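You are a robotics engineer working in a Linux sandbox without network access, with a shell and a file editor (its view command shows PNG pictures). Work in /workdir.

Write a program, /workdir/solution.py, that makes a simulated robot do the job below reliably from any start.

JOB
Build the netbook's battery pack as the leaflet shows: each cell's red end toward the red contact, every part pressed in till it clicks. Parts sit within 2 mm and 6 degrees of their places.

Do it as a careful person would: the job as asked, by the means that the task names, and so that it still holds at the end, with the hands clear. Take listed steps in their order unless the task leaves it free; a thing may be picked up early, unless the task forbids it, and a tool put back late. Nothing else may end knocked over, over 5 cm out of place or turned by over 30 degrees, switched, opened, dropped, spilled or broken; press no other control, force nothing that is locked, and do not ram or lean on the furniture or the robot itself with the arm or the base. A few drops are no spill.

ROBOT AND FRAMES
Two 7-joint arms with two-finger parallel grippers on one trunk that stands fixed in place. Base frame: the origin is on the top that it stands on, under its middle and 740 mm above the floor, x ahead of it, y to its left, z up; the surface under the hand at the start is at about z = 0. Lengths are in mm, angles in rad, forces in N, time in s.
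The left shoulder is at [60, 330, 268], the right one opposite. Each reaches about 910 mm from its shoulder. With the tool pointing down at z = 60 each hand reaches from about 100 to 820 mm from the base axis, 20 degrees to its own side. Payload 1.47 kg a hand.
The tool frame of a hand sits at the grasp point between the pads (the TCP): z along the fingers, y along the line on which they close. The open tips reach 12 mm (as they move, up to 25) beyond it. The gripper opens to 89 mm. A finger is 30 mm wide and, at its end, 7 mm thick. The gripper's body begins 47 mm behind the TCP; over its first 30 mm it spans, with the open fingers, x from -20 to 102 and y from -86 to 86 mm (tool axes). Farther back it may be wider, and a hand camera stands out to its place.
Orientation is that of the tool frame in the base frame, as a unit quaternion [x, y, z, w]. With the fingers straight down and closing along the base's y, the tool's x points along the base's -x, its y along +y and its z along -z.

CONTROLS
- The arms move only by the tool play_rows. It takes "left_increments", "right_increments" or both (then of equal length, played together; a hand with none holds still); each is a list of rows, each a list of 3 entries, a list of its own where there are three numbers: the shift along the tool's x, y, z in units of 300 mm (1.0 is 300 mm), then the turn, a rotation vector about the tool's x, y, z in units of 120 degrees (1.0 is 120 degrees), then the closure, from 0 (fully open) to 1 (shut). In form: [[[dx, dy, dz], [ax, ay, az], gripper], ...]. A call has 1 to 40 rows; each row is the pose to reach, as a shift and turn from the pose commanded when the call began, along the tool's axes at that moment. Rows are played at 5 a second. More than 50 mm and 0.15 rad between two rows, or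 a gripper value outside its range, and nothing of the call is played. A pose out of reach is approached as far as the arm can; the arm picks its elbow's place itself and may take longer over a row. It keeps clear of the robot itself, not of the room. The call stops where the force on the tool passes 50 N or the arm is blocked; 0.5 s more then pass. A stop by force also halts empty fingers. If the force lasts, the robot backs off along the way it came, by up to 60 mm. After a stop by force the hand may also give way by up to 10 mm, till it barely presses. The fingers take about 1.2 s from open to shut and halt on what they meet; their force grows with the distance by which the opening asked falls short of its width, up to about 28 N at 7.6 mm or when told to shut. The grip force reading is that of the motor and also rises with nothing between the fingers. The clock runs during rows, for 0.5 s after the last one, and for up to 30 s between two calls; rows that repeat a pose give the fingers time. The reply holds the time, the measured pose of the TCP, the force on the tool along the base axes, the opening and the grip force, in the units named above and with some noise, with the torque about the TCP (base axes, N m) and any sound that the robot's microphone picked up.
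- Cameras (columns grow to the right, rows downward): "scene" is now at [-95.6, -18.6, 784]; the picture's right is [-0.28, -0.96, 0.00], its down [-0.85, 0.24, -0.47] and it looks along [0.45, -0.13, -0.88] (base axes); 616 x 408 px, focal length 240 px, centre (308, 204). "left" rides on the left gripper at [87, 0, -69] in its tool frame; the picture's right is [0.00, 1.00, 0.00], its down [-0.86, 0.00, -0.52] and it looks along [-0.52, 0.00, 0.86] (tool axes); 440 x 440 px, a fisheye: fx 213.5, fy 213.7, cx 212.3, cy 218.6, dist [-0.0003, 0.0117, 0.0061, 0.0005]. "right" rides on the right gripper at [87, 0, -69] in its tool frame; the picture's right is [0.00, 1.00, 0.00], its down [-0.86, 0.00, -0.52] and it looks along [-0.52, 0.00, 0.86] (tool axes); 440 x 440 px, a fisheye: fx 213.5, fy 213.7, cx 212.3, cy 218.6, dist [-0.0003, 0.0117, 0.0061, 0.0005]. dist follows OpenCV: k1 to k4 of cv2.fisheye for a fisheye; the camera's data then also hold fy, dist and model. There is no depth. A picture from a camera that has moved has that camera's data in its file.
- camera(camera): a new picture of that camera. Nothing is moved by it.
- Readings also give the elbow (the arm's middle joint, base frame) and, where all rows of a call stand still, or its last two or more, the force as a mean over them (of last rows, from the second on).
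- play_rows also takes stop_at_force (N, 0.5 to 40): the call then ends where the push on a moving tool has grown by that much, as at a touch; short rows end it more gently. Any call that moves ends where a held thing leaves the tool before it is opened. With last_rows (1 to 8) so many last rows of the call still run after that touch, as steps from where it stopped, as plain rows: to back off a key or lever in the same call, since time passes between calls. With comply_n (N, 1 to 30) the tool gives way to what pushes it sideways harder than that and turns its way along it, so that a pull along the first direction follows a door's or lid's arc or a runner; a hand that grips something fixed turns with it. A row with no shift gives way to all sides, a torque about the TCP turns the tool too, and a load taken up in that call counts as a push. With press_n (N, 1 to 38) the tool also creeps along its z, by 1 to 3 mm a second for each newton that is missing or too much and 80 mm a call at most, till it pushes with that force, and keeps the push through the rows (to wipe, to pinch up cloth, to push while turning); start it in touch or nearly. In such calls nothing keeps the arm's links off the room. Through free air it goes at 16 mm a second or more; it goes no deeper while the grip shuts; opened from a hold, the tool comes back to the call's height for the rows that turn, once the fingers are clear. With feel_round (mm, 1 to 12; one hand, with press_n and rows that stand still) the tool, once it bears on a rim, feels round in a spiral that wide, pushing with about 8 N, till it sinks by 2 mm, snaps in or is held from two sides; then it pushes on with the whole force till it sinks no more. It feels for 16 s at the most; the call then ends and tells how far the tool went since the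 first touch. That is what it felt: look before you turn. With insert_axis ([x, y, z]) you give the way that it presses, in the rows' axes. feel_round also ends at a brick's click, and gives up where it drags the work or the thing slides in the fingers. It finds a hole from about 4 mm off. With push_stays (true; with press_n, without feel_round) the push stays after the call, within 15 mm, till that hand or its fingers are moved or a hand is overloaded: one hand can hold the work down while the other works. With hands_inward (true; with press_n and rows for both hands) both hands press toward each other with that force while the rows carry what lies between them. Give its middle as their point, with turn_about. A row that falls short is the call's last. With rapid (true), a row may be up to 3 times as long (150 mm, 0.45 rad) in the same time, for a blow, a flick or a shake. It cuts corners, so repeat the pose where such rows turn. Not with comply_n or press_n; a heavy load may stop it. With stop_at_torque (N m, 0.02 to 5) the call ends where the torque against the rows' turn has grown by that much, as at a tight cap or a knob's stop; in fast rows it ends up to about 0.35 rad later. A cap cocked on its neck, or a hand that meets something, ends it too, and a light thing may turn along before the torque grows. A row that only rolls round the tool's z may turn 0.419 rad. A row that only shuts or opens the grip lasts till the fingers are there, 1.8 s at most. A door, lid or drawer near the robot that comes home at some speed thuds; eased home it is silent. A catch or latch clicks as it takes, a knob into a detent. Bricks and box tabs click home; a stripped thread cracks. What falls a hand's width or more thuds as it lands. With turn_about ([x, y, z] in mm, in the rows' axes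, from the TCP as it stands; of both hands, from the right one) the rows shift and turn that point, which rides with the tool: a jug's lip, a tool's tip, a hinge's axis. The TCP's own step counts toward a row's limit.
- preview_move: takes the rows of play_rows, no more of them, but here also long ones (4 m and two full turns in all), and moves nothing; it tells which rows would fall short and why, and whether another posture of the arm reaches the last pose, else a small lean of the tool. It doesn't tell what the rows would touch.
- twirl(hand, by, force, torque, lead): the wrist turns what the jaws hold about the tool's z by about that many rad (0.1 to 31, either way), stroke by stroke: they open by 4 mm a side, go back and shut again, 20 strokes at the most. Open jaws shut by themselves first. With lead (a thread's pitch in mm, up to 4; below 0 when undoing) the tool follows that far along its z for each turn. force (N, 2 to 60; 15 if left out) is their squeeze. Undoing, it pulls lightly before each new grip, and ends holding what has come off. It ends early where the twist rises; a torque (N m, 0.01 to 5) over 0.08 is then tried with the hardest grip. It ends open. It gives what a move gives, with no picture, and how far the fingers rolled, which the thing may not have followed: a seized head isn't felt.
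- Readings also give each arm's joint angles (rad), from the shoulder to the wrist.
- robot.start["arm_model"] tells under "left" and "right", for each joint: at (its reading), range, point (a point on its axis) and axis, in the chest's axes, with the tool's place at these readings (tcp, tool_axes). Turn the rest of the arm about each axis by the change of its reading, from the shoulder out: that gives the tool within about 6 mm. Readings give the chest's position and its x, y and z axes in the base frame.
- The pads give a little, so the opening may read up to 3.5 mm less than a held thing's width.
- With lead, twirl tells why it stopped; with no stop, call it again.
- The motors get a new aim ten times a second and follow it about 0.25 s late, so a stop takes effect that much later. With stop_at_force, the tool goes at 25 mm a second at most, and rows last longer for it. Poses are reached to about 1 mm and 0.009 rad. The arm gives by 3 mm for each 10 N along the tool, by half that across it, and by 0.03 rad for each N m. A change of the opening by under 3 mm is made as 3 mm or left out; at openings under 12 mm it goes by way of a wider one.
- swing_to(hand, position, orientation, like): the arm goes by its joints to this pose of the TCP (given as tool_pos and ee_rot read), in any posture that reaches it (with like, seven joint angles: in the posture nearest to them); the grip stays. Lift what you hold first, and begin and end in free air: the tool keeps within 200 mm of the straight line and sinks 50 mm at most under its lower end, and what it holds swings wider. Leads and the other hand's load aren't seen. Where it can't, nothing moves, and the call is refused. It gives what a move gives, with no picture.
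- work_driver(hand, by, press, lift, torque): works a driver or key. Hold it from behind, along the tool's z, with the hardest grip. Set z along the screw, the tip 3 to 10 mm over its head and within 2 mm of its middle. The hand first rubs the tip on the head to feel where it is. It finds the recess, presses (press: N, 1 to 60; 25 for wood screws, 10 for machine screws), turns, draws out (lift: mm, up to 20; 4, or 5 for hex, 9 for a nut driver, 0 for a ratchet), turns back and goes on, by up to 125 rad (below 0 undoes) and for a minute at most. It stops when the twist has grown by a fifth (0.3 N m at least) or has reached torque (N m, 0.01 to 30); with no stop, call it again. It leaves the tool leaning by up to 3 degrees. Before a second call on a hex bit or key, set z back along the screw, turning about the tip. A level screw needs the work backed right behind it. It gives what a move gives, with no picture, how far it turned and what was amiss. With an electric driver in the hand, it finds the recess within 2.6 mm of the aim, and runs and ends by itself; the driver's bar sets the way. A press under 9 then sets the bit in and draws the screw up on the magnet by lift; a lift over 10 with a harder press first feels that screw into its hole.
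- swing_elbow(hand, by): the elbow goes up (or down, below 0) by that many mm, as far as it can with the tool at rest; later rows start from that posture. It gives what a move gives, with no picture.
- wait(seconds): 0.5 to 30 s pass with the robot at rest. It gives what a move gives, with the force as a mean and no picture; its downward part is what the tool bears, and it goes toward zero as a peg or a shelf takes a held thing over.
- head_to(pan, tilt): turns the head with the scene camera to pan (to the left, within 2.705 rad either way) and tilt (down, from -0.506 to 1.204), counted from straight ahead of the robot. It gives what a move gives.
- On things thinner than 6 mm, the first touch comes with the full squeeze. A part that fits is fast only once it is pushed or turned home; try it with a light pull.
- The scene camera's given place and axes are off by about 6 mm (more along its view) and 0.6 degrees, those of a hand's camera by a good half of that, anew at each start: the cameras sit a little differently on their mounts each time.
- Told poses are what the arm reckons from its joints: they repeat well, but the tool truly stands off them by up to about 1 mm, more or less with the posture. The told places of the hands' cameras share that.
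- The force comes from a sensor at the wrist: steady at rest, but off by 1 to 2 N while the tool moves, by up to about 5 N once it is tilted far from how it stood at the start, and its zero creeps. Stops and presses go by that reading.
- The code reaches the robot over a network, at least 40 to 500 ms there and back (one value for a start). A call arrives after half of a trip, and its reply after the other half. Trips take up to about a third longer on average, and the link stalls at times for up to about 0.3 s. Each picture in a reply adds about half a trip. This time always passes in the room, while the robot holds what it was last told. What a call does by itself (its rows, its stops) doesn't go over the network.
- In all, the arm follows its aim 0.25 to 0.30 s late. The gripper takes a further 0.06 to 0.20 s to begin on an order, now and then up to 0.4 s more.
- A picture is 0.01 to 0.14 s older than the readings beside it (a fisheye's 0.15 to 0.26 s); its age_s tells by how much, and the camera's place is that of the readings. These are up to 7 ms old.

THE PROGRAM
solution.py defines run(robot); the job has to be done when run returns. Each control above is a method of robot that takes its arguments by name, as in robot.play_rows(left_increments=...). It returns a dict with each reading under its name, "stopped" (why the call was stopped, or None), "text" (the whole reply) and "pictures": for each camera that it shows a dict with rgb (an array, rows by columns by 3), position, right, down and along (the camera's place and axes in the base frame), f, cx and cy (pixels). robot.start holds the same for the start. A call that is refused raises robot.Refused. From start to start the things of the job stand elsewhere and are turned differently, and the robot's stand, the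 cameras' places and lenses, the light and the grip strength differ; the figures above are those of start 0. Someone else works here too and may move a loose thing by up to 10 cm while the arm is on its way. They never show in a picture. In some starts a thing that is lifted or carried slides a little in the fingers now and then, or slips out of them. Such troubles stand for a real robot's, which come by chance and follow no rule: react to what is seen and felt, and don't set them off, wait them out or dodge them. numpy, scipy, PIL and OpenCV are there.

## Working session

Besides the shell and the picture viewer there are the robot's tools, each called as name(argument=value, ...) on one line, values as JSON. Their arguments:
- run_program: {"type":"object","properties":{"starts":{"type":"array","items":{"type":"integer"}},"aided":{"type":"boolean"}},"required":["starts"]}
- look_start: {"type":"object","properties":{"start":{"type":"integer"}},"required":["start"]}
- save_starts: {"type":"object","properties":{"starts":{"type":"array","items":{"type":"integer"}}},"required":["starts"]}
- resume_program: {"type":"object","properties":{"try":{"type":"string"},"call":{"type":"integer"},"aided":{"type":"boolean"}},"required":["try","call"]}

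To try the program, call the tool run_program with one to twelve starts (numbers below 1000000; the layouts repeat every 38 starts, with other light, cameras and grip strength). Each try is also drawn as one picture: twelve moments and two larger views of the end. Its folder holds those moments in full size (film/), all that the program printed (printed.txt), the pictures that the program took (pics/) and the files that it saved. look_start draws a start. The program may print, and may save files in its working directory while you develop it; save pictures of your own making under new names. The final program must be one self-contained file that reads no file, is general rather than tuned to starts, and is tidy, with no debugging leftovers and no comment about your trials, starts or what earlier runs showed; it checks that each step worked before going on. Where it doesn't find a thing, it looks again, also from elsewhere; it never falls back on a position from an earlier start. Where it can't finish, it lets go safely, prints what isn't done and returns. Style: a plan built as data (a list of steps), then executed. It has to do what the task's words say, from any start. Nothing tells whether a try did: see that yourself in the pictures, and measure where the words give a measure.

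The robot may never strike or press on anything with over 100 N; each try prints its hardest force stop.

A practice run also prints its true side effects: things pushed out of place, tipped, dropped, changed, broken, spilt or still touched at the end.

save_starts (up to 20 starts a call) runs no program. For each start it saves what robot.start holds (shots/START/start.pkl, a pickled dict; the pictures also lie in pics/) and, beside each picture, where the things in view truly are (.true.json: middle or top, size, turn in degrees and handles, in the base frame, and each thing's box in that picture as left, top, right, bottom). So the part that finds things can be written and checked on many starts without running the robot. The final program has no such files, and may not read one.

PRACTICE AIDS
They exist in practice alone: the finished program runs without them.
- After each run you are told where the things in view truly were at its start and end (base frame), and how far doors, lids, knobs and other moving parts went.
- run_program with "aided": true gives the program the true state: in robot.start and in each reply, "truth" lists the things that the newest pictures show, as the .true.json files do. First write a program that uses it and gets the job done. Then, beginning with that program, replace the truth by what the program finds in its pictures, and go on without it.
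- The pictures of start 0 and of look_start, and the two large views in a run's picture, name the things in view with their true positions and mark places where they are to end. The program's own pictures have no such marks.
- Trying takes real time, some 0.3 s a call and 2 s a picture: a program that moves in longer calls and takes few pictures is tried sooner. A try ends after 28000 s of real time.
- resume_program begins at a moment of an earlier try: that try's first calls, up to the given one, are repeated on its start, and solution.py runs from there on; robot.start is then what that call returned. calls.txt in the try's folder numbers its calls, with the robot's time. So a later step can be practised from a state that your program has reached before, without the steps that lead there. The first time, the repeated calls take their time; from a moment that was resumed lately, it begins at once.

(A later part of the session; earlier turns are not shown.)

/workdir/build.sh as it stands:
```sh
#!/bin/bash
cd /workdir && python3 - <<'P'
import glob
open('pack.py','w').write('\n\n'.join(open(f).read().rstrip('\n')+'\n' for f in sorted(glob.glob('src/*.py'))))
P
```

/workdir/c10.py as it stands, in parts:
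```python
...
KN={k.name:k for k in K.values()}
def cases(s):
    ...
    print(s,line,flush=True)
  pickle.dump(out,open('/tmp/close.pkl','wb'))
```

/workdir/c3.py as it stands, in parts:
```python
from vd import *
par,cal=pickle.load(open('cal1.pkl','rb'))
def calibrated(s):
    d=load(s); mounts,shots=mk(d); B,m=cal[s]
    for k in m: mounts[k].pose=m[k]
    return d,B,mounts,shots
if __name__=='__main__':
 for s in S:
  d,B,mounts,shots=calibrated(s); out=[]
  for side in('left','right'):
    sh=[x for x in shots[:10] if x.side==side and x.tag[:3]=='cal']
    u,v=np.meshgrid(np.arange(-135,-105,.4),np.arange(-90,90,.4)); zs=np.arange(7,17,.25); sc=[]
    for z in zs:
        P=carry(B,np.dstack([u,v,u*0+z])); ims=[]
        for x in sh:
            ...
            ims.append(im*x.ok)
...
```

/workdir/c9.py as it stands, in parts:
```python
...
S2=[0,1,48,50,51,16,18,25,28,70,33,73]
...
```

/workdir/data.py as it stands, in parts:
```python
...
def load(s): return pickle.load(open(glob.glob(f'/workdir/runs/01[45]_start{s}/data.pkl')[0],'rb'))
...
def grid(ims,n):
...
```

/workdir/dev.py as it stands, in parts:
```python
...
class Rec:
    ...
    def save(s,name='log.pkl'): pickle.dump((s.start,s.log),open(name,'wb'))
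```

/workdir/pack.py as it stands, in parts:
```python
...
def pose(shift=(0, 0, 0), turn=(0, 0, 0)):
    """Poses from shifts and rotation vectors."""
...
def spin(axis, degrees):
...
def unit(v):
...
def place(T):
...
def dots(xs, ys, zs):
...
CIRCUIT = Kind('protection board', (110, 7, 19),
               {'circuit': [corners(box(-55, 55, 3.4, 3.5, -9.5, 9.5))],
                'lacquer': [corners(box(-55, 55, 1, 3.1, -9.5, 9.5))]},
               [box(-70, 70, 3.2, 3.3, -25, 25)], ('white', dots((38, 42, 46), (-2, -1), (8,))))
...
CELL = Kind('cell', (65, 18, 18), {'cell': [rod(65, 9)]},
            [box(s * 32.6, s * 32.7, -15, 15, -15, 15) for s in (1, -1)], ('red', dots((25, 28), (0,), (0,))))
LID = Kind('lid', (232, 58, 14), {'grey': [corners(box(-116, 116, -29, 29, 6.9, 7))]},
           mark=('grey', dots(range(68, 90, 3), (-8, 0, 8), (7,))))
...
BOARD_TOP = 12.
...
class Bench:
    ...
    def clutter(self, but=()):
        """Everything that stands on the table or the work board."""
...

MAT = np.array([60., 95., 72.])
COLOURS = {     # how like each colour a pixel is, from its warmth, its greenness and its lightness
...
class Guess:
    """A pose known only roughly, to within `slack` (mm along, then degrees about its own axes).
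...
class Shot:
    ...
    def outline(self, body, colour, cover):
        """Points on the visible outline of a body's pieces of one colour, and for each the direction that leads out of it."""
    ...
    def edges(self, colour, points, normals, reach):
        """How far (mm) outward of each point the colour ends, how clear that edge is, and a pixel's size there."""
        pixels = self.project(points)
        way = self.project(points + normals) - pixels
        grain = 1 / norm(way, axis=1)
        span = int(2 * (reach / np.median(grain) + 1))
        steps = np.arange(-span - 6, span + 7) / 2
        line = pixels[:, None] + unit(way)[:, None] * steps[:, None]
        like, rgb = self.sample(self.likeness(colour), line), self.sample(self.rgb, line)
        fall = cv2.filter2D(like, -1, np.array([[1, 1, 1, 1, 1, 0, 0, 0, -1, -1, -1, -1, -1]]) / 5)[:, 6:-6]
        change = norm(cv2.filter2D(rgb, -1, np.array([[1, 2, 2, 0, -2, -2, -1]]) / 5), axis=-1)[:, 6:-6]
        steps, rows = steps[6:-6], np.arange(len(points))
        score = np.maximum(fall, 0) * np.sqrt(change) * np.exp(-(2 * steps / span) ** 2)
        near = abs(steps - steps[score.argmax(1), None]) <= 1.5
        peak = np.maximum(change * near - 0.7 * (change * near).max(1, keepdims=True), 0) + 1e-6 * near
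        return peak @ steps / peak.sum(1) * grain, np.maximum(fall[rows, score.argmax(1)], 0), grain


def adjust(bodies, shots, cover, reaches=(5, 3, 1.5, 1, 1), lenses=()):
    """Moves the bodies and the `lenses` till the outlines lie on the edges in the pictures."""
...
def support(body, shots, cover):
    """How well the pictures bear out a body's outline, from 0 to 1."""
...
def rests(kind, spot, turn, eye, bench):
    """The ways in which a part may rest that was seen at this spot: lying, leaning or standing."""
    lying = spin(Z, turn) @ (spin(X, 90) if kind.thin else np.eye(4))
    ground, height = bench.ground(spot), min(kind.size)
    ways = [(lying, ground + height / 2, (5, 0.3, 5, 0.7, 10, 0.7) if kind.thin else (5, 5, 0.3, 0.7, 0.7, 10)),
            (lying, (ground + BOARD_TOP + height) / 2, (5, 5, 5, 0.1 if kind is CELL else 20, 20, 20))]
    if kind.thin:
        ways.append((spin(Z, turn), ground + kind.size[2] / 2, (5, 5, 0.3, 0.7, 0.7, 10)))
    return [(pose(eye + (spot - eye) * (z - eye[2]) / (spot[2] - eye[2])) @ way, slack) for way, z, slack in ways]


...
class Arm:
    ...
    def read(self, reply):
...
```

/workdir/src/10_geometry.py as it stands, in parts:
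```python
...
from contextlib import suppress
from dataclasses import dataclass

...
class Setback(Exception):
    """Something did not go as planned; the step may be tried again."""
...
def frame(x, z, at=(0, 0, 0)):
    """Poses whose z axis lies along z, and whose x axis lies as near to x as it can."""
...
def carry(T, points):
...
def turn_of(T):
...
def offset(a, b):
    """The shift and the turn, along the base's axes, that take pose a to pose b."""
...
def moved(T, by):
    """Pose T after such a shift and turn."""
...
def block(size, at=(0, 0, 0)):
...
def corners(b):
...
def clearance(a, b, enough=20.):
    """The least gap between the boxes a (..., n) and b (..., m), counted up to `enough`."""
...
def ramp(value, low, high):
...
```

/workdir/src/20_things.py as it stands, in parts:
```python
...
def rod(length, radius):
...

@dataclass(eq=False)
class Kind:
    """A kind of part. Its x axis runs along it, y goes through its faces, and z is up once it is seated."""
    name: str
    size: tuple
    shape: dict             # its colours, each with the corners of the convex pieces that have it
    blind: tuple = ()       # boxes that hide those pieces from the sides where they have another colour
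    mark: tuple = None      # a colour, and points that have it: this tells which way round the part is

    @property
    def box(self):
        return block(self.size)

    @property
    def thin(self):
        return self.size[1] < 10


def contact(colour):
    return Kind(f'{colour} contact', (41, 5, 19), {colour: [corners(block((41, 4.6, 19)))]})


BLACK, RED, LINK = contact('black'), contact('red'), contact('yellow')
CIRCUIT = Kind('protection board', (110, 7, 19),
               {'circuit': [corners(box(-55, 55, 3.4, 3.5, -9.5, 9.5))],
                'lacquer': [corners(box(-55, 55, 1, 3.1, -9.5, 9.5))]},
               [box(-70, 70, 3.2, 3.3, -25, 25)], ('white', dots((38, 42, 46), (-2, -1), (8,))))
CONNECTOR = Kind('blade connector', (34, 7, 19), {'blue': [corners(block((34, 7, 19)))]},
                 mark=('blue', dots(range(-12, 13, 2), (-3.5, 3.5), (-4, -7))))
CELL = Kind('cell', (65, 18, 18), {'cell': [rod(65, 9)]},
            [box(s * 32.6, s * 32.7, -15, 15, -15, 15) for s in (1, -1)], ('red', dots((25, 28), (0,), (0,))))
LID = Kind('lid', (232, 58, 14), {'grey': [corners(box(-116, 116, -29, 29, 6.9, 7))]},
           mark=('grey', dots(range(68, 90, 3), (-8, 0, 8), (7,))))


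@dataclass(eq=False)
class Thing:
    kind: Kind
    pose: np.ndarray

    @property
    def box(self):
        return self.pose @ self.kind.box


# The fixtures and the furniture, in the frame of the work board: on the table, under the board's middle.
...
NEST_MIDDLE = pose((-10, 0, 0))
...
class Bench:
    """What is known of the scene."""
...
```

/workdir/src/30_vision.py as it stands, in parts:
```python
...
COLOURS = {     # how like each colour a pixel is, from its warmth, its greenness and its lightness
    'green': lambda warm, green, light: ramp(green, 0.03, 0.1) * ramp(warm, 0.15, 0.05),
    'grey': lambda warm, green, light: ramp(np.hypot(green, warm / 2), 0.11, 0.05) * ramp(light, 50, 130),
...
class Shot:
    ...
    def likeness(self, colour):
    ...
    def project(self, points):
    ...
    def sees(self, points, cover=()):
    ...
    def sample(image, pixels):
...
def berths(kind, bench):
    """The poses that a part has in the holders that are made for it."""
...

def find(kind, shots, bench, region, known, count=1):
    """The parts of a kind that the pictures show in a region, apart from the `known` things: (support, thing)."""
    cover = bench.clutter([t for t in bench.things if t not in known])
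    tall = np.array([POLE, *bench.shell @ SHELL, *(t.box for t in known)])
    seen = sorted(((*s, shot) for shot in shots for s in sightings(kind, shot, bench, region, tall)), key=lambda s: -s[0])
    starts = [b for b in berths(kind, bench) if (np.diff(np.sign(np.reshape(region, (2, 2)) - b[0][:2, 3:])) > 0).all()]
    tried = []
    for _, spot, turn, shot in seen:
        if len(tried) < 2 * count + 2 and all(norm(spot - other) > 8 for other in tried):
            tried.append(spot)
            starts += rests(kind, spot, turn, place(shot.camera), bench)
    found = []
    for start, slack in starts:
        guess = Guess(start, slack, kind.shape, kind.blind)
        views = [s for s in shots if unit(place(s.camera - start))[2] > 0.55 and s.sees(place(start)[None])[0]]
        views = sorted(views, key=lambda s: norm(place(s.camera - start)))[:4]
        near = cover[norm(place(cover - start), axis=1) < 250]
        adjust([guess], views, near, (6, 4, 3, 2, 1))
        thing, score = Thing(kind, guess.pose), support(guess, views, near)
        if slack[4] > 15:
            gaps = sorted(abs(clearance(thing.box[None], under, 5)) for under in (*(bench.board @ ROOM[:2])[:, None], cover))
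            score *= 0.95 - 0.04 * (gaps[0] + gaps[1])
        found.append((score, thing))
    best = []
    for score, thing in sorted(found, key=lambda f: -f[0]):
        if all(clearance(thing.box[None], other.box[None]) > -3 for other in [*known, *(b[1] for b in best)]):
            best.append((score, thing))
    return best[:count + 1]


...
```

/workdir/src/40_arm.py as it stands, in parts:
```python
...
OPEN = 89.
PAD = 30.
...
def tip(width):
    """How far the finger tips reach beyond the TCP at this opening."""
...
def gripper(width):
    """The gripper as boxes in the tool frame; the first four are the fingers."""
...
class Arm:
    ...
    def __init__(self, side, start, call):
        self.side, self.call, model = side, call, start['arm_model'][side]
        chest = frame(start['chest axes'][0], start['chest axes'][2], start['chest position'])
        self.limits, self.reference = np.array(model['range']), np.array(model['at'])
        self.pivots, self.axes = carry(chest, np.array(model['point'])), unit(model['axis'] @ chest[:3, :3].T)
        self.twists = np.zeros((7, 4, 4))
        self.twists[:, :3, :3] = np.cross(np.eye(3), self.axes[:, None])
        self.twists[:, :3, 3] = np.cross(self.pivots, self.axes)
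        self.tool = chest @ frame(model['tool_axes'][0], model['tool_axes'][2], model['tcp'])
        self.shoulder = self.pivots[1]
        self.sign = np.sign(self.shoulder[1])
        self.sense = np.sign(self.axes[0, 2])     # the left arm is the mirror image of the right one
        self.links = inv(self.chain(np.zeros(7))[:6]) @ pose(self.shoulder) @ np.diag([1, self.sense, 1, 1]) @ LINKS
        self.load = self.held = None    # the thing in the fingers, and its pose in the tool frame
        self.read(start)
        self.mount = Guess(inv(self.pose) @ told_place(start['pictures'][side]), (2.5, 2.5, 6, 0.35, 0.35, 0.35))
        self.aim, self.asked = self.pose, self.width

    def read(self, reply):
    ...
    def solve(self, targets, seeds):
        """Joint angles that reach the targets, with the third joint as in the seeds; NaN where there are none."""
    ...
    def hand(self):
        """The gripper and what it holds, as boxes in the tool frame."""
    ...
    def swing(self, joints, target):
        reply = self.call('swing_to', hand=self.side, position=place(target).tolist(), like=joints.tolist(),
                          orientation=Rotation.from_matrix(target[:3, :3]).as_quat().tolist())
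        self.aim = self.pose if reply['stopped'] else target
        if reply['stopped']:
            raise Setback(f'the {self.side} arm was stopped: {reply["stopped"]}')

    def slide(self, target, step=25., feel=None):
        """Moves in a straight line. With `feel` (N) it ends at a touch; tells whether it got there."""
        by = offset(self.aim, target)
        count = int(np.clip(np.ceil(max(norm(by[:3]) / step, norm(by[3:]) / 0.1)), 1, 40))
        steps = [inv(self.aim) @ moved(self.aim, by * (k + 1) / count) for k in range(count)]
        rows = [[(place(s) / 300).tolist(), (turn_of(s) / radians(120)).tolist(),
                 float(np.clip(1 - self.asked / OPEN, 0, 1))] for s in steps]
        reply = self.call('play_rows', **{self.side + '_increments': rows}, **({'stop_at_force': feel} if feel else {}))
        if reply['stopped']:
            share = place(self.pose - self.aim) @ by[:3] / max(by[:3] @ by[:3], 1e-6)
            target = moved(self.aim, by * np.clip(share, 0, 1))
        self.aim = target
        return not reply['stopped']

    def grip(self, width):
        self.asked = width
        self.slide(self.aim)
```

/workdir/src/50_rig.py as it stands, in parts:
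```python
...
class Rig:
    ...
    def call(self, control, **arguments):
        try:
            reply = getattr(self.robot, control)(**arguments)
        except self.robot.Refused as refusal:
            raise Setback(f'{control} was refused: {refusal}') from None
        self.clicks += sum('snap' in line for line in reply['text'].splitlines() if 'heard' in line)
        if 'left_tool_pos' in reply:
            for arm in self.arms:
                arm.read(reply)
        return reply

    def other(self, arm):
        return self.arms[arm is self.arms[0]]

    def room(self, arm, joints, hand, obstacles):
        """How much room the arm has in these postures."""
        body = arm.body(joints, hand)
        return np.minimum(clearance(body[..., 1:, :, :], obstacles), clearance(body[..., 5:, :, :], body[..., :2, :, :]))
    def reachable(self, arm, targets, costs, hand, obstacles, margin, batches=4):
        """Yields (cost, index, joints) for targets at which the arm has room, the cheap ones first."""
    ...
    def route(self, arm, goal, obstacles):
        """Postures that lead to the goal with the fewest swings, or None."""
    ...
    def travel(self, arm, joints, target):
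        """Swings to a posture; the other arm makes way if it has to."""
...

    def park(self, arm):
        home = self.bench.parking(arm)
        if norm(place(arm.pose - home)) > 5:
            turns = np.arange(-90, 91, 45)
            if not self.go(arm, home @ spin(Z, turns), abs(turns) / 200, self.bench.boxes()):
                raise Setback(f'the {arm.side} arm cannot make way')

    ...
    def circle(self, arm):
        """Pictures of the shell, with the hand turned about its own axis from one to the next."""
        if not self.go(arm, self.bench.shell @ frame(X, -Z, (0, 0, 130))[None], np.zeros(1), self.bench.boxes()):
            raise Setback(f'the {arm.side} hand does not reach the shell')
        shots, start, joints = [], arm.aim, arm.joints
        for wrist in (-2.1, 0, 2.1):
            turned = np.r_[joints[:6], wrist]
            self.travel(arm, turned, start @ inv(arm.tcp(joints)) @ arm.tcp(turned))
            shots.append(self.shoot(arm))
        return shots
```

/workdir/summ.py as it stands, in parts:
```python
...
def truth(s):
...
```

View /tmp/a.png

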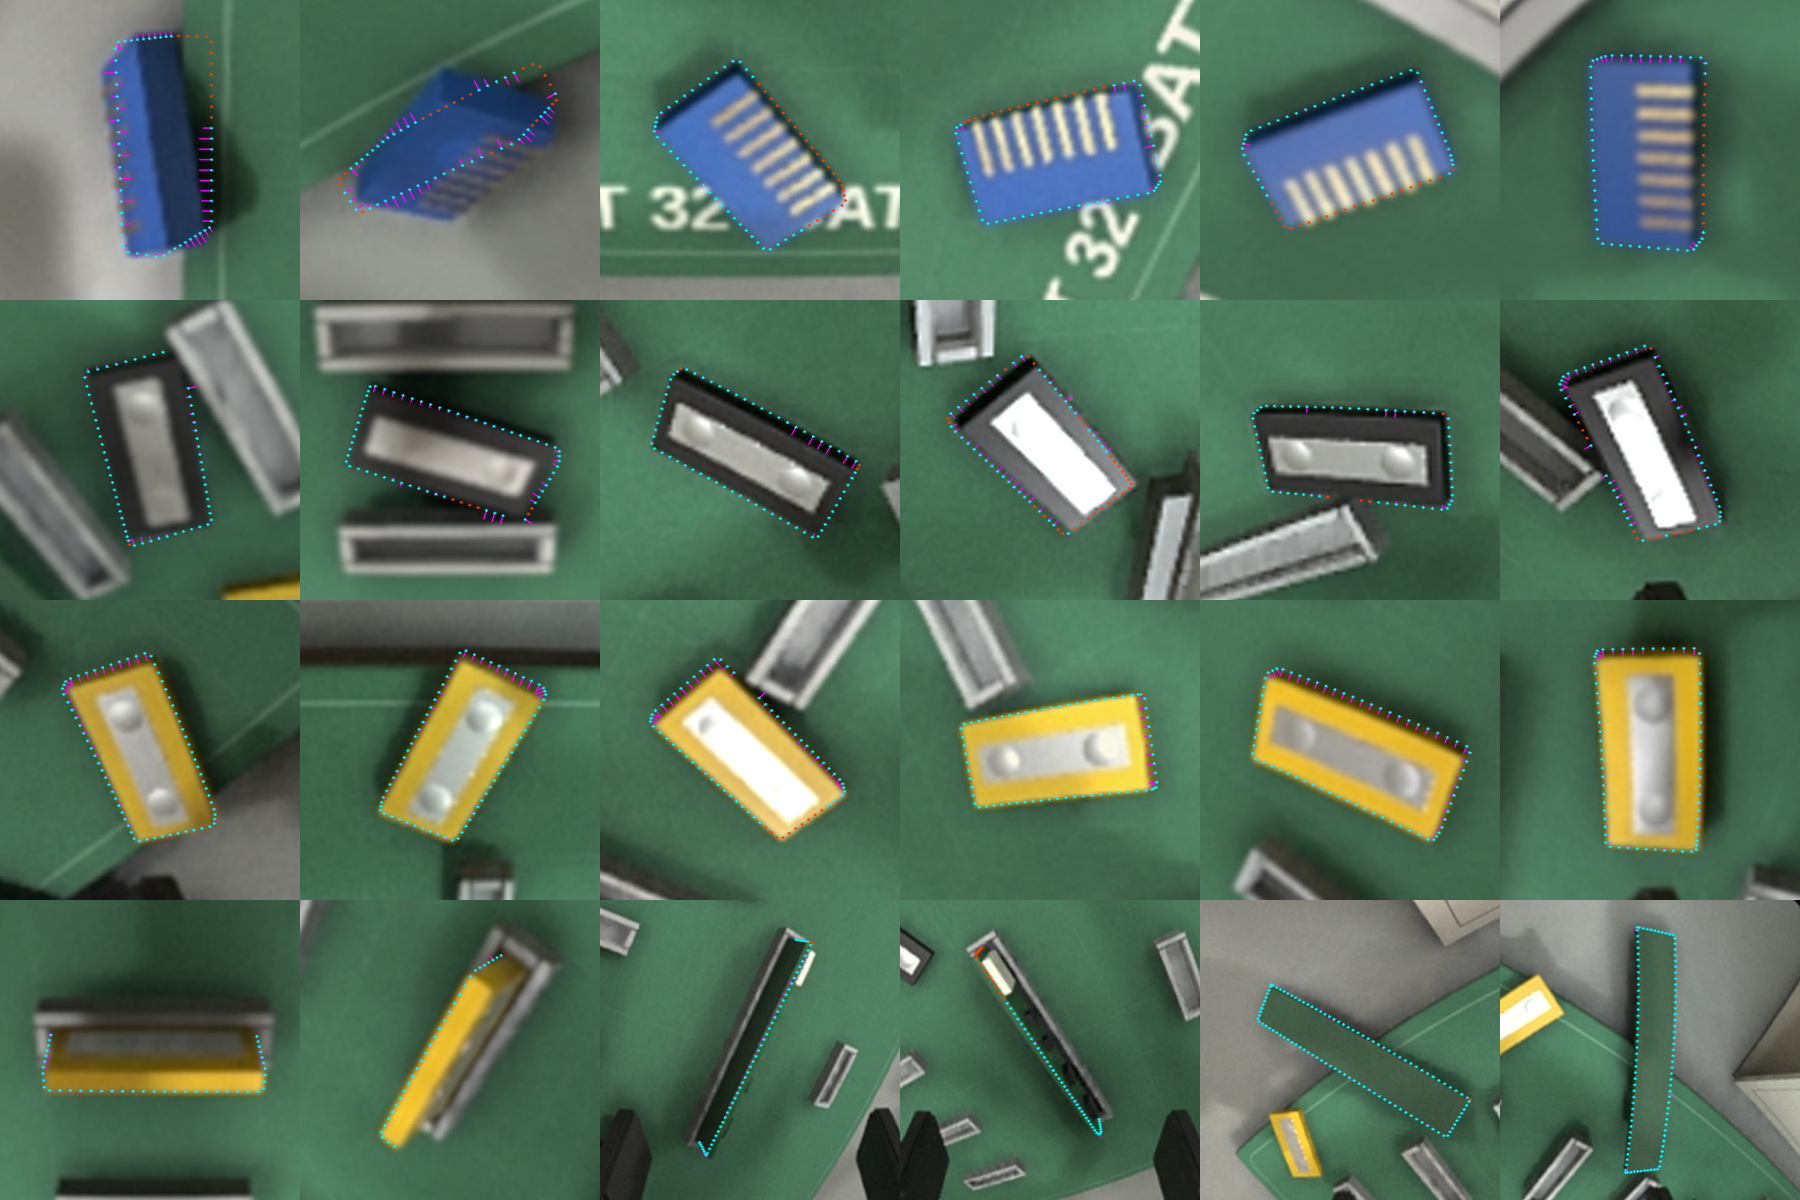

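```bash
cd /workdir && python3 - <<'E'
s=open('src/30_vision.py').read()
s=s.replace("""        change = norm(cv2.filter2D(rgb, -1, np.array([[1, 2, 2, 0, -2, -2, -1]]) / 5), axis=-1)[:, 6:-6]
""","""        change = cv2.filter2D(rgb, -1, np.array([[1, 2, 2, 0, -2, -2, -1]]) / 5)[:, 6:-6]
        if colour not in ('grey', 'black'):     # a change of shade alone counts for little
            hue = unit(np.einsum('nt,ntc->nc', like, rgb))[:, None]
            change = change - SHADE * hue * (change * hue).sum(-1, keepdims=True)
        change = norm(change, axis=-1)
""").replace("MAT = np","SHADE = 0.8\nMAT = np")
s=s.replace("""    ways = [(lying, ground + height / 2, (5, 0.3, 5, 0.7, 10, 0.7) if kind.thin else (5, 5, 0.3, 0.7, 0.7, 10)),
            (lying, (ground + BOARD_TOP + height) / 2, (5, 5, 5, 0.1 if kind is CELL else 20, 20, 20))]
    if kind.thin:
        ways.append((spin(Z, turn), ground + kind.size[2] / 2, (5, 5, 0.3, 0.7, 0.7, 10)))
""","""    ways = [(lying, ground + height / 2, (5, 0.3, 5, 0.7, 10, 0.7) if kind.thin else (5, 5, 0.3, 0.7, 0.7, 10))]
    ways += [(lying @ spin(X, roll), (ground + BOARD_TOP + height) / 2, (5, 5, 5, 20 if kind.thin else 0.1, 20, 20))
             for roll in ((0, 35, -35) if kind.thin else (0,))]
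    if kind.thin:
        ways.append((spin(Z, turn), ground + kind.size[2] / 2, (5, 5, 0.3, 0.7, 0.7, 10)))
""")
open('src/30_vision.py','w').write(s)
E
./build.sh; cat > c12.py <<'E'
from c10 import *
import pack
C={(s,n,tuple(c)):p for s,n,p,c,_ in pickle.load(open('/tmp/close.pkl','rb'))}
items=[(s,*x) for s in S for x in cases(s)]
for shade in (0,.7,.85,1):
  pack.SHADE=shade; R={}
  for s,bench,kind,me,c,sh,tr in items:
    p=C.get((s,kind.name,tuple(c)))
    if p is None or kind is LID or norm(place(p)-c)>2.6 or (kind.thin and tr['tilt']!=90) or (kind is CELL and c[2] not in (21,9,26)): continue
    g=Guess(p,(5,5,5,.3,5,.3) if kind.thin else (5,5,5,.1,.3,5),kind.shape,kind.blind); cov=bench.clutter([me]); adjust([g],sh,cov,(2,1.5,1,1))
    P=[];M=[]
    for x in sh:
        col=next(iter(kind.shape)); pts,N=x.outline(g,col,cov); m,cl,gr=x.edges(col,pts,N,1.); L=N@g.pose[:3,:3]; P+=list(abs(L[cl>.5])); M+=list(m[cl>.5])
    P=np.array(P); M=np.array(M)
    e=place(g.pose)-c; e[2]=g.pose[2,3]-(12 if c[2]>10 else 0)*(kind.thin) if kind.thin else e[2]
    R.setdefault(kind.name,[]).append([*e,np.median(M[P[:,0]>.6]) if (P[:,0]>.6).any() else 0,np.median(M[P[:,0]<.3]),100*support(g,sh,cov)])
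  print('shade',shade)
  for k,v in R.items(): print('  ',k[:6],len(v),np.mean(v,0),np.std(v,0))
E
export OMP_NUM_THREADS=1 OPENBLAS_NUM_THREADS=1; python3 c10.py; python3 c12.py
```

```text
7  prot 75 red  72 yell 70 yell none blac 62 cell 87 lid 47/[ -0.1 -26.2   0.9] blad 63 cell 70 cell 64
8  prot 82 red  77 yell 66 yell 77 blad 45 t6 blac 65 cell 72 lid 48/[ -0.4 -27.    0.6] cell 84 cell 74
10  yell 53 prot 74 red  78 blad 60 blac 67 yell 65 lid 48/[  0.3 -22.4   0.5] cell none cell 68 cell 77
12  red  76 yell 65 prot 71 blac 60 yell 51 blad 69 lid 81 cell 60 cell 65
19  prot 68 red  64 yell 67 yell 74 blac 57 blad 62 lid 80 cell 69 cell 89 cell 73
24  red  76 yell 70 prot 79 yell 72 blac 38 blad 52 lid 44/[-0.7 51.6  0.7] cell 72 cell 60 cell 71
32  yell 71 red  76 blad 66 prot 70 blac 67 yell 77 lid 84 cell 82 cell 70 cell 68
35  red  71 prot 76 yell 75 yell 68 blac 42 blad 46 lid 52/[ -0.5 -22.    0.1] cell 76 cell 71 cell 68
37  red  65 yell 62/[-0.3 -1.6 -0.1] prot 69/[-1.  -0.8  1.1] yell 61 blac 63 lid 70 blad 44/[-1.6 -0.2  0.8] cell 71 cell 74 cell 75
2  red  74 yell 75 prot 74 blac 56/[-0.  -0.6  1.5] t17 yell 80 blad 46 lid 45/[ -0.3 -22.8   0.2] cell 60 cell 60 cell 62
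13  red  67 yell 64 prot 59 blac 65 yell 72 blad 55 lid 53/[ -0.7 -26.4   0.3] cell 71 cell 74 cell 74
shade 0
   red co 8 [ 0.06 -0.56  3.27 -0.43 -0.23 62.63] [0.39 0.39 0.6  0.14 0.1  5.96]
   yellow 16 [-0.28 -0.4   3.57 -0.56 -0.25 55.78] [0.56 0.59 0.3  0.24 0.16 6.08]
   black  10 [-0.06 -0.25  3.31 -0.26 -0.11 59.92] [0.36 0.4  0.46 0.08 0.06 8.2 ]
   cell 29 [ 0.29  0.06  0.4  -0.37  0.21 67.39] [0.61 0.53 0.64 0.26 0.13 5.88]
   blade  9 [-0.25 -0.08  4.08 -0.28 -0.1  53.19] [0.59 0.54 0.31 0.15 0.12 8.36]
   protec 7 [ 0.06  0.02  3.7   0.01 -0.11 72.66] [0.52 0.56 0.32 0.1  0.09 4.76]
shade 0.7
   red co 8 [ 0.18 -0.55  3.43 -0.25 -0.13 76.43] [0.41 0.38 0.53 0.06 0.04 2.51]
   yellow 16 [-0.26 -0.36  3.77 -0.37 -0.17 67.57] [0.52 0.54 0.27 0.13 0.08 6.  ]
   black  10 [-0.06 -0.25  3.31 -0.26 -0.11 59.92] [0.36 0.4  0.46 0.08 0.06 8.2 ]
   cell 29 [ 0.13  0.07  0.17 -0.34  0.   73.68] [0.69 0.52 0.8  0.24 0.08 6.77]
   blade  9 [-0.24 -0.08  4.21 -0.17 -0.09 57.68] [0.56 0.48 0.37 0.07 0.08 9.41]
   protec 7 [ 0.12  0.03  3.69  0.02 -0.11 74.56] [0.53 0.58 0.31 0.11 0.09 4.52]
shade 0.85
   red co 8 [ 0.21 -0.49  3.53 -0.22 -0.08 75.02] [0.43 0.42 0.62 0.06 0.04 2.41]
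   yellow 16 [-0.18 -0.33  3.8  -0.13 -0.   72.59] [0.42 0.45 0.27 0.1  0.1  4.69]
   black  10 [-0.06 -0.25  3.31 -0.26 -0.11 59.92] [0.36 0.4  0.46 0.08 0.06 8.2 ]
   cell 29 [ 0.06  0.08  0.08 -0.32 -0.07 72.25] [0.7  0.5  0.82 0.22 0.08 6.52]
   blade  9 [-0.25 -0.06  4.21 -0.15 -0.06 58.02] [0.53 0.43 0.48 0.04 0.06 9.35]
   protec 7 [ 0.17  0.04  3.7   0.03 -0.11 74.41] [0.56 0.6  0.29 0.09 0.09 4.83]
shade 1
   red co 8 [ 0.22 -0.48  3.55 -0.2  -0.08 72.72] [0.43 0.43 0.64 0.08 0.05 3.37]
   yellow 16 [-0.15 -0.26  3.97 -0.01  0.19 63.63] [0.41 0.43 0.45 0.09 0.16 7.02]
   black  10 [-0.06 -0.25  3.31 -0.26 -0.11 59.92] [0.36 0.4  0.46 0.08 0.06 8.2 ]
   cell 29 [ 0.05  0.09  0.05 -0.31 -0.09 71.02] [0.71 0.5  0.83 0.23 0.09 6.54]
   blade  9 [-0.25 -0.05  4.22 -0.14 -0.06 58.15] [0.53 0.41 0.51 0.04 0.07 9.39]
   protec 7 [ 0.18  0.04  3.71  0.05 -0.09 73.03] [0.56 0.62 0.31 0.09 0.09 5.11]
```

```bash
cd /workdir && sed -i 's/^SHADE = 0.8$//; s/- SHADE \* hue/- 0.85 * hue/' src/30_vision.py && python3 - <<'E'
s=open('/workdir/src/30_vision.py').read().replace("\n\n\nMAT","\n\nMAT"); open('/workdir/src/30_vision.py','w').write(s)
E
./build.sh; cat > c13.py <<'E'
from c10 import *
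C={(s,n,tuple(c)):p for s,n,p,c,_ in pickle.load(open('/tmp/close.pkl','rb'))}
ims=[];lids=[]
for s in S:
  for bench,kind,me,c,sh,tr in cases(s):
    if kind is CIRCUIT:
        p=C[(s,kind.name,tuple(c))]
        if p[:2,0]@[np.cos(radians(tr['yaw'])),np.sin(radians(tr['yaw']))]<0: p=p@spin(Y,180)
        for x in sh:
            e=carry(inv(p),place(x.camera))
            if e[2]<30: continue
            P=dots(np.arange(-60,60,.14),np.arange(-10,10,.14),[9.]).reshape(-1,143,3).transpose(1,0,2)
            im=np.uint8(np.clip(x.sample(x.rgb,x.project(carry(p,P)))*1.5,0,255)).copy()
            for v in range(-60,61,10): cv2.line(im,(int((v+60)/.14),0),(int((v+60)/.14),10),(255,255,0))
            for v in (-3.5,0,3.5): cv2.line(im,(0,int((v+10)/.14)),(25,int((v+10)/.14)),(255,255,0)); cv2.line(im,(830,int((v+10)/.14)),(860,int((v+10)/.14)),(255,255,0))
            cv2.putText(im,f'{s} {e.round()}',(60,30),0,.5,(255,255,255)); ims.append(im)
    if kind is LID and s in (12,32,19,37):
        p=me.pose
        if p[:2,0]@[np.cos(radians(tr['yaw'])),np.sin(radians(tr['yaw']))]<0: p=p@spin(Z,180)
        x=sh[0]; P=dots(np.arange(-120,120,.28),np.arange(-40,40,.28)[::-1],[7.]).reshape(858,-1,3).transpose(1,0,2); print(place(p))
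        im=np.uint8(np.clip(x.sample(x.rgb,x.project(carry(p,P))),0,255)).copy()
        for v in range(-120,121,10): cv2.line(im,(int((v+120)/.28),0),(int((v+120)/.28),10+10*(v%50==0)),(255,255,0))
        lids.append(im)
save('/tmp/a.png',np.vstack([grid(ims[:10],2),grid(lids,2)]))
E
python3 c13.py
```

```text
[389.89 -94.94  19.41]
[439.73   4.8   19.41]
[420.04 -40.87  19.5 ]
[ 439.66 -145.28   19.36]
```

View /tmp/a.png

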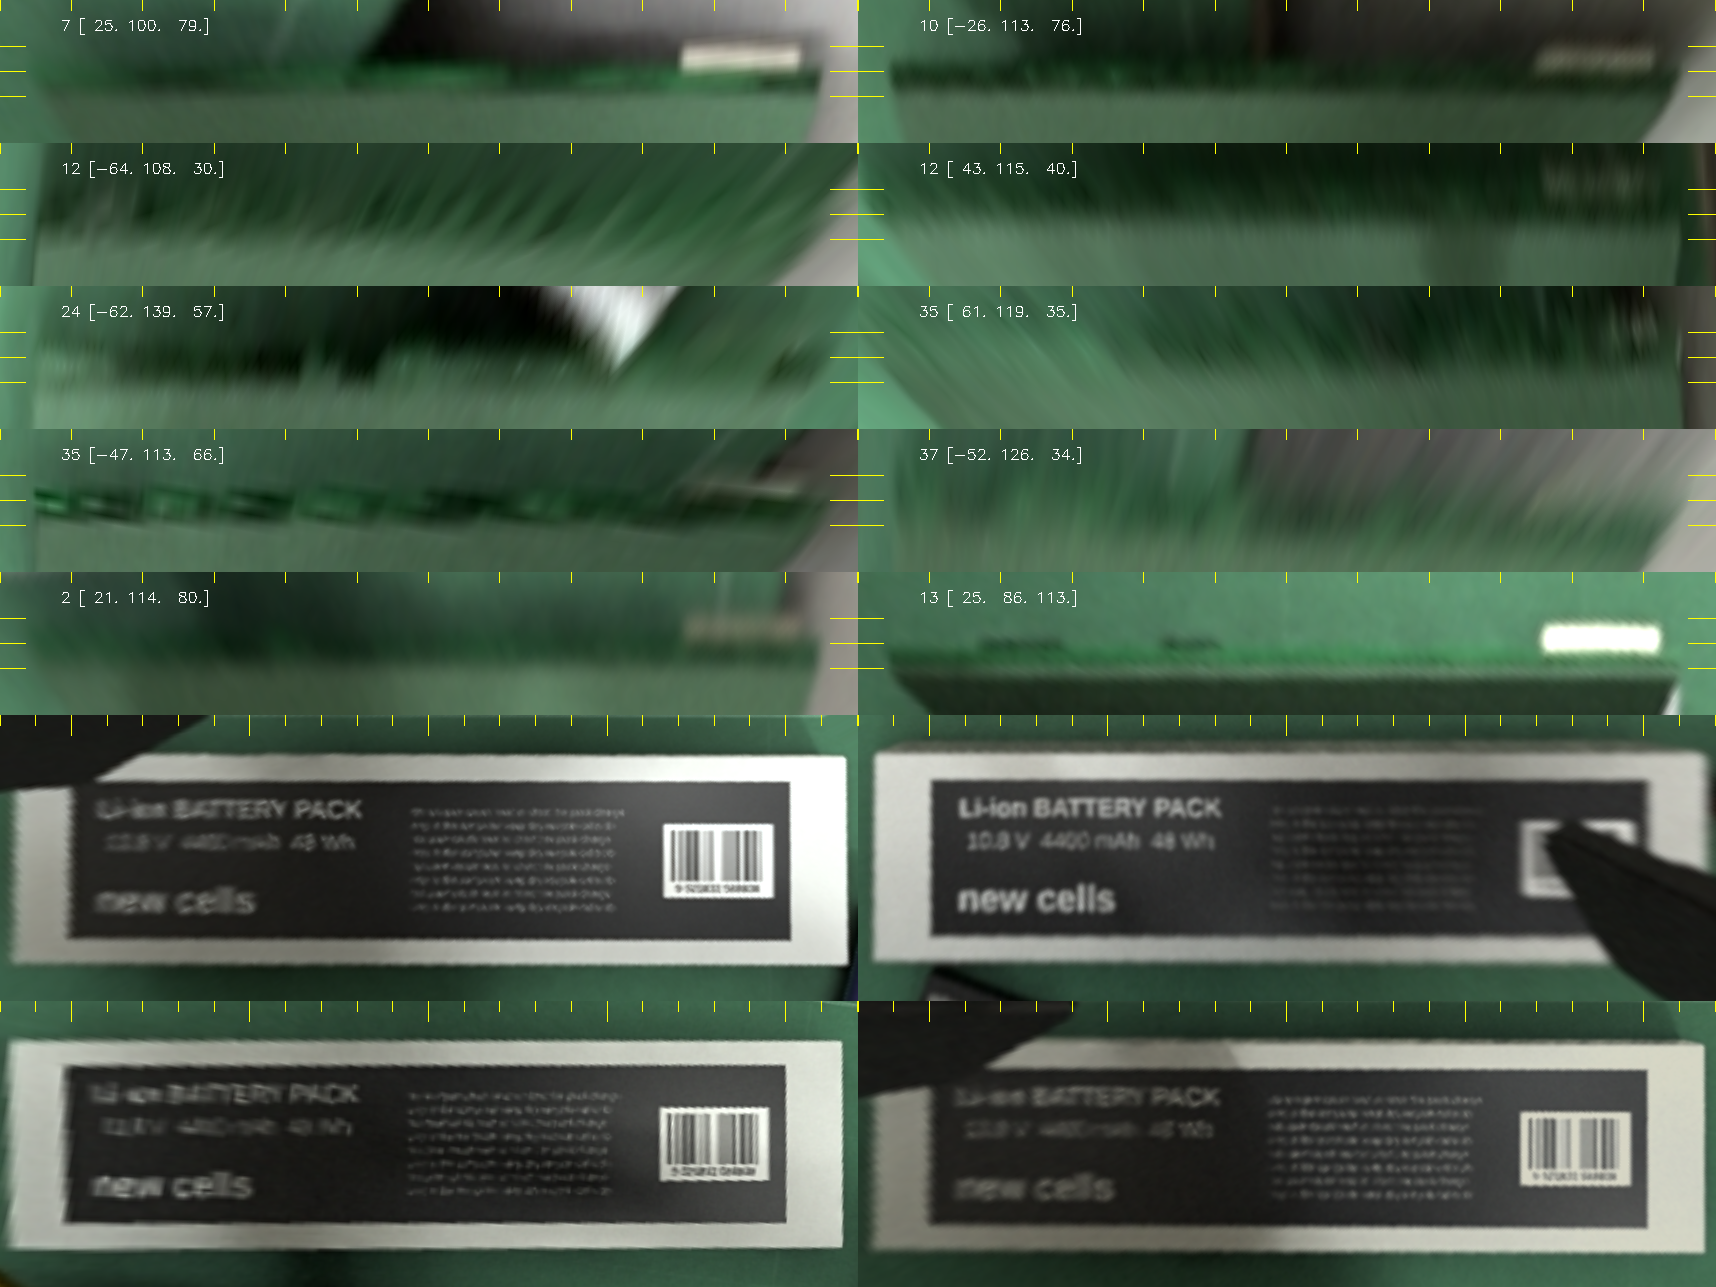

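```bash
cd /workdir
python3 - <<'E'
s=open('src/20_things.py').read()
a=s.index("FLIPS = "); b=s.index("@dataclass(eq=False)\nclass Thing")
s=s[:a]+'''@dataclass(eq=False)
class Mark:
    """What tells a part from itself turned by `flip`: points that have a colour, unless `screen` hides them."""
    flip: np.ndarray
    colour: str
    points: np.ndarray
    screen: tuple = ()


@dataclass(eq=False)
class Kind:
    """A kind of part. Its x axis runs along it, y goes through its faces, and z is up once it is seated."""
    name: str
    size: tuple
    depth: float            # how far below its top the finger tips hold it for seating
    turns: np.ndarray       # the turns that leave it as it is
    shape: dict             # its colours, each with the corners of the convex pieces that have it
    blind: tuple = ()       # boxes that hide those pieces from the sides where they have another colour
    mark: Mark = None

    @property
    def box(self):
        return block(self.size)

    @property
    def thin(self):
        return self.size[1] < 10


def contact(colour):
    return Kind(f'{colour} contact', (41, 5, 19), 5, np.array([np.eye(4), *spin(np.eye(3), 180)]),
                {colour: [corners(block((41, 4.2, 19)))]})


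BLACK, RED, LINK = contact('black'), contact('red'), contact('yellow')
CIRCUIT = Kind('protection board', (110, 7, 19), 7, spin(Z, [0]),
               {'circuit': [corners(box(-55, 55, 3.4, 3.5, -9.5, 9.5))],
                'lacquer': [corners(box(-55, 55, 0.5, 3.1, -9.5, 9.5))]}, [box(-70, 70, 3.2, 3.3, -25, 25)],
               Mark(spin(Y, 180), 'white', dots((39, 44, 49), (-2.5, -1.5), (8,)), [box(-55, 55, 0.5, 3.5, -9, 9)]))
CONNECTOR = Kind('blade connector', (34, 7, 19), 7, spin(Z, [0, 180]), {'blue': [corners(block((34, 7, 19)))]}, (),
                 Mark(spin(Y, 180), 'blue', dots(range(-12, 13), (-3.5, 3.5), (-4, -7)), [block((34, 6, 19))]))
CELL = Kind('cell', (65, 18, 18), 12, spin(X, np.arange(0, 360, 15)), {'cell': [rod(65, 9)]},
            [box(s * 32.6, s * 32.7, -15, 15, -15, 15) for s in (1, -1)],
            Mark(spin(Z, 180), 'red', dots((24, 26, 28), (0,), (0,))))
LID = Kind('lid', (232, 58, 14), 10, spin(Z, [0]), {'grey': [corners(box(-116, 116, -29, 29, 6.9, 7))]}, (),
           Mark(spin(Z, 180), 'grey', dots(range(68, 95, 2), (-8, -3, 2, 7), (7,))))


'''+s[b:]
s=s.replace('''    pose: np.ndarray

    @property
    def box(self):
        return self.pose @ self.kind.box
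''','''    pose: np.ndarray
    seated: bool = False

    @property
    def box(self):
        return self.pose @ self.kind.box
''')
open('src/20_things.py','w').write(s)

s=open('src/30_vision.py').read()
s=s.replace("    'green': lambda","    'green': lambda").replace('''def find(kind, shots, bench, region, known, count=1):
    """The parts of a kind that the pictures show in a region, apart from the `known` things: (support, thing)."""
''','''def orient(kind, at, shots, cover):
    """The pose of a part, turned round if its mark says so, and how sure that is (0 to 1)."""
    if not kind.mark:
        return at, 1.
    ways, shares = (at, at @ kind.mark.flip), []
    for way in ways:
        points, hidden = carry(way, kind.mark.points), [*cover, *(way @ b for b in kind.mark.screen)]
        likes = [shot.sample(shot.likeness(kind.mark.colour), shot.project(points)[None])[0][shot.sees(points, hidden)]
                 for shot in shots]
        shares.append(np.mean([like.mean() for like in likes if len(like) > 1] or np.nan))
    lead = np.subtract(*np.nan_to_num(shares, nan=0.4))
    return ways[int(lead < 0)], abs(lead)


def find(kind, shots, bench, region, known, count=1, starts=()):
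    """The parts of a kind that the pictures show in a region, apart from the `known` things: (support, thing)."""
''')
s=s.replace("    starts = [b for b in berths(kind, bench) if (np.diff(np.sign(np.reshape(region, (2, 2)) - b[0][:2, 3:])) > 0).all()]\n",
"    starts = [*starts, *(b for b in berths(kind, bench) if (np.reshape(region, (2, 2)) - b[0][:2, 3:]).prod(1).max() < 0)]\n")
s=s.replace("        thing, score = Thing(kind, guess.pose), support(guess, views, near)","        thing, score = Thing(kind, orient(kind, guess.pose, views, near)[0]), support(guess, views, near)")
s=s.replace("return best[:count + 1]","return [b for b in best[:count] if b[0] > 0.2]")
open('src/30_vision.py','w').write(s)

s=open('src/40_arm.py').read()
s=s.replace("        self.aim, self.asked = self.pose, self.width\n","        self.asked = self.width\n")
s=s.replace("        self.aim = self.pose if reply['stopped'] else target\n","")
a=s.index("    def slide(")
s=s[:a]+'''    def slide(self, target, step=25., feel=None):
        """Moves in a straight line. With `feel` (N) it ends at a touch; tells whether it got there."""
        by = offset(self.pose, target)
        count = int(np.clip(np.ceil(max(norm(by[:3]) / step, norm(by[3:]) / 0.1)), 1, 40))
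        steps = [inv(self.pose) @ moved(self.pose, by * (k + 1) / count) for k in range(count)]
        rows = [[(place(s) / 300).tolist(), (turn_of(s) / radians(120)).tolist(),
                 float(np.clip(1 - self.asked / OPEN, 0, 1))] for s in steps]
        reply = self.call('play_rows', **{self.side + '_increments': rows}, **({'stop_at_force': feel} if feel else {}))
        return not reply['stopped']

    def settle(self, target, within=0.25):
        """Moves to a pose nearby, and corrects what is left of the way."""
        for _ in range(4):
            left = offset(self.pose, target)
            if norm(left[:3]) < within and norm(left[3:]) < within / 40:
                break
            if not self.slide(target, feel=6):
                return False
        return True

    def grip(self, width):
        self.asked = width
        self.slide(self.pose)

    def withdraw(self, distance):
        self.slide(self.pose @ pose(-distance * Z), step=12)
'''
open('src/40_arm.py','w').write(s)

s=open('src/50_rig.py').read()
s=s.replace("[], arm.aim, arm.joints","[], arm.pose, arm.joints")
s=s.replace('''                arm.read(reply)
        return reply
''','''                arm.read(reply)
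        for arm in self.arms:
            if arm.load and arm.width < arm.grasped - 2:
                lost, arm.load = arm.load, None
                lost.pose = pose(place(arm.pose @ arm.held) * (1, 1, 0) + 20 * Z)
                self.bench.things.append(lost)
                raise Setback(f'the {lost.kind.name} slipped out of the {arm.side} hand')
        return reply
''')
s=s.replace('''    def park(self, arm):''','''    def approach(self, arm, targets, costs, back, hand):
        """Takes the arm to `back` mm before the best target that it can then slide to; gives that target's index."""
        obstacles = np.concatenate([self.bench.boxes(), self.other(arm).boxes()])
        for _, index, joints in itertools.islice(self.reachable(arm, targets, costs, hand, obstacles, 4), 20):
            before = targets[index] @ pose(-back * Z)
            joints = arm.solve(before, joints)
            if (not np.isnan(joints).any() and self.room(arm, joints, arm.hand(), obstacles) > 2
                    and self.route(arm, joints, obstacles)):
                self.travel(arm, joints, before)
                return index
        raise Setback(f'the {arm.side} hand cannot get there')

    def park(self, arm):''')
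open('src/50_rig.py','w').write(s)
s=open('src/40_arm.py').read()
s=s.replace("""        self.load = self.held = None    # the thing in the fingers, and its pose in the tool frame
""","""        self.load = self.held = self.grasped = None     # the thing in the fingers, its pose there, the opening
""")
open('src/40_arm.py','w').write(s)
E
cat > src/45_grips.py <<'E'
# ------------------------------------------------------------------------------------- grips

@dataclass(eq=False)
class Grip:
    """A way to hold a part."""
    tool: np.ndarray    # the tool's pose in the part's frame
    width: float
    cost: float
    gap: float = 5.     # between each finger and the part, before they close

    def boxes(self):
        """The room that the gripper takes up while it closes, in the part's frame."""
        return self.tool @ np.concatenate([gripper(self.width)[:2], gripper(self.width + 2 * self.gap)])


def grips(kind, closing, approach, depths, shifts, pitches=(0,)):
    """Grips that close along one axis of a part and come in along another, rated by how much of it they cover."""
    size, across = np.array(kind.size), np.cross(closing, approach)
    width, found = abs(closing) @ size, []
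    pad = dots(np.arange(0.5 - PAD / 2, PAD / 2), [0], tip(width) - np.arange(0.25, 20, 0.5))
    for depth, shift, pitch, sign in itertools.product(depths, shifts, pitches, (1, -1)):
        tips = across * shift + approach * (depth - abs(approach) @ size / 2 - PAD / 2 * abs(np.sin(radians(pitch))))
        tool = frame(sign * across, approach, tips) @ spin(Y, sign * pitch) @ pose(-tip(width) * Z)
        area = (abs(carry(tool, pad)) < size / 2).all(1).sum() / 2
        if area > 25:
            found.append(Grip(tool, width, 80 / area + abs(pitch) / 40))
    return found


@cache
def seating_grips(kind):
    """The grips with which a part can be put into the shell: from above, by its faces."""
    reach = {CIRCUIT: 24, LID: 30, CELL: 16}.get(kind, 14)
    upright = grips(kind, Y, -Z, [kind.depth], np.arange(-reach, reach + 1, 2))
    return [Grip(turn @ g.tool, g.width, g.cost + (g.tool[0, 3] / reach) ** 2 * 2) for g in upright for turn in kind.turns]


def takeovers(kind, grip):
    """The seating grips that the other hand can take while this grip holds, each with its cost."""
    options = seating_grips(kind)
    room = clearance(np.array([g.boxes() for g in options]), grip.boxes(), 5)
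    return [(g.cost + (5 - r) / 3, g) for g, r in zip(options, room) if r > 1.5]


@cache
def lifting_grips(kind):
    """The grips with which a thin part that lies can be lifted and handed over: by its ends or its edges."""
    length, thickness, _ = kind.size
    found = []
    for side in (Y, -Y)[:1 if kind is CIRCUIT else 2]:
        depths, pitches = thickness - np.array([0.3, 1.3, 2.5]), (0, 15, -15, 30, -30)
        found += grips(kind, Z, -side, depths, [s * d for s in (1, -1) for d in np.arange(18, length / 2 + 4, 3)], pitches)
        if length < OPEN - 15:
            found += grips(kind, X, -side, depths, np.arange(-15, 16, 3), pitches)
    rated = [(min([cost for cost, _ in takeovers(kind, g)], default=np.inf), g) for g in found]
    return [Grip(g.tool, g.width, 1 + g.cost + cost) for cost, g in rated if cost < np.inf]


def ways_to_pick(thing, bench):
    """The grips for which there is room where the thing is now, with their costs."""
    kind = thing.kind
    options = [g for g in seating_grips(kind) + (lifting_grips(kind) if kind.thin else [])
               if (thing.pose @ g.tool)[2, 2] < -0.7]
    options = [Grip(g.tool, g.width, g.cost + (5 - gap) / 3, gap) for g in options for gap in (5, 3, 1.5)]
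    if not options:
        return []
    hands = thing.pose @ np.array([g.boxes() for g in options])
    around = bench.boxes([thing])
    table, board = (clearance(hands, around[i:i + 1], 4) for i in (0, 1))
    beside = clearance(hands @ np.diag([1, 1, 0.5, 1]), around[1:2], 4)
    rest = clearance(hands, around[2:], 4)
    costs = (np.array([g.cost + 2 * (1 + (thing.pose @ g.tool)[2, 2]) for g in options])
             + ramp(np.minimum(rest, beside), 2, 0) + 2 * np.maximum(-rest, 0) + 2 * np.maximum(-np.minimum(table, board), 0))
    fits = (rest > -2) & (np.minimum(table, board) > -1)
    return [Grip(g.tool, g.width, cost, g.gap) for g, cost, fit in zip(options, costs, fits) if fit]
E
sed -i 's/^from dataclasses import dataclass/from dataclasses import dataclass\nfrom functools import cache/' src/10_geometry.py; ./build.sh
cat > g1.py <<'E'
from c9 import *
from c10 import KN
t=time.time()
for k in (LINK,CONNECTOR,CIRCUIT): print(k.name,len(seating_grips(k)),len(lifting_grips(k)),time.time()-t)
for s in S2+[7,8,10,12,19,24,32,35,37,2]:
    b=[t for t in truth(s%38) if t['name'].startswith('green')][0]['centre']
    bench=Bench(); bench.board=pose((b[0],b[1],0)); bench.shell=bench.board@NEST_MIDDLE
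    bench.things=[Thing(KN[n],p) for n,p in pickle.load(open(f'/tmp/found{s}.pkl','rb'))]; line=''
    for t in bench.things:
        W=ways_to_pick(t,bench)
        if not W: line+=f' {t.kind.name[:4]}:NONE'; continue
        g=min(W,key=lambda g:g.cost)
        if g.cost>(4 if t.kind.thin else 1): line+=f' {t.kind.name[:4]}:{g.cost:.1f}/w{g.width:.0f}g{g.gap}'
    print(s,line,flush=True)
E
export OMP_NUM_THREADS=1 OPENBLAS_NUM_THREADS=1; time python3 g1.py
```

```text
yellow contact 120 292 5.544029951095581
blade connector 60 304 8.683467626571655
protection board 50 540 12.490378856658936
0  cell:NONE yell:4.6/w41g3 red :5.6/w41g5 prot:NONE
1  cell:1.0/w18g5
48  blad:5.5/w19g5 yell:7.7/w19g3
50  yell:NONE
51  yell:NONE red :8.4/w19g5
16  cell:1.0/w18g5 cell:1.2/w18g3 yell:6.4/w19g5 blac:5.7/w41g3
18  cell:1.1/w18g5 cell:2.6/w18g1.5
25 
28  yell:4.6/w19g5
70 
33  blad:NONE red :4.7/w19g5 blac:7.4/w41g3
73  cell:6.4/w18g1.5 yell:5.6/w19g5 yell:NONE red :4.8/w19g5
7  cell:NONE blad:5.6/w19g5
8  yell:NONE blac:7.4/w41g1.5
10  blad:5.6/w19g5 yell:8.0/w19g5
12  yell:NONE
19  yell:5.5/w19g5 blac:6.2/w41g5
24  blad:4.8/w34g5 yell:5.0/w41g3 red :4.2/w41g5 blac:5.8/w41g3
32  red :4.2/w41g5
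35  cell:6.1/w18g1.5 yell:5.8/w19g5 yell:NONE red :5.3/w19g5
37 
2  cell:5.5/w18g1.5 yell:8.2/w41g5 blac:7.9/w41g5
real	0m54.709s
user	0m52.434s
sys	0m2.067s
```

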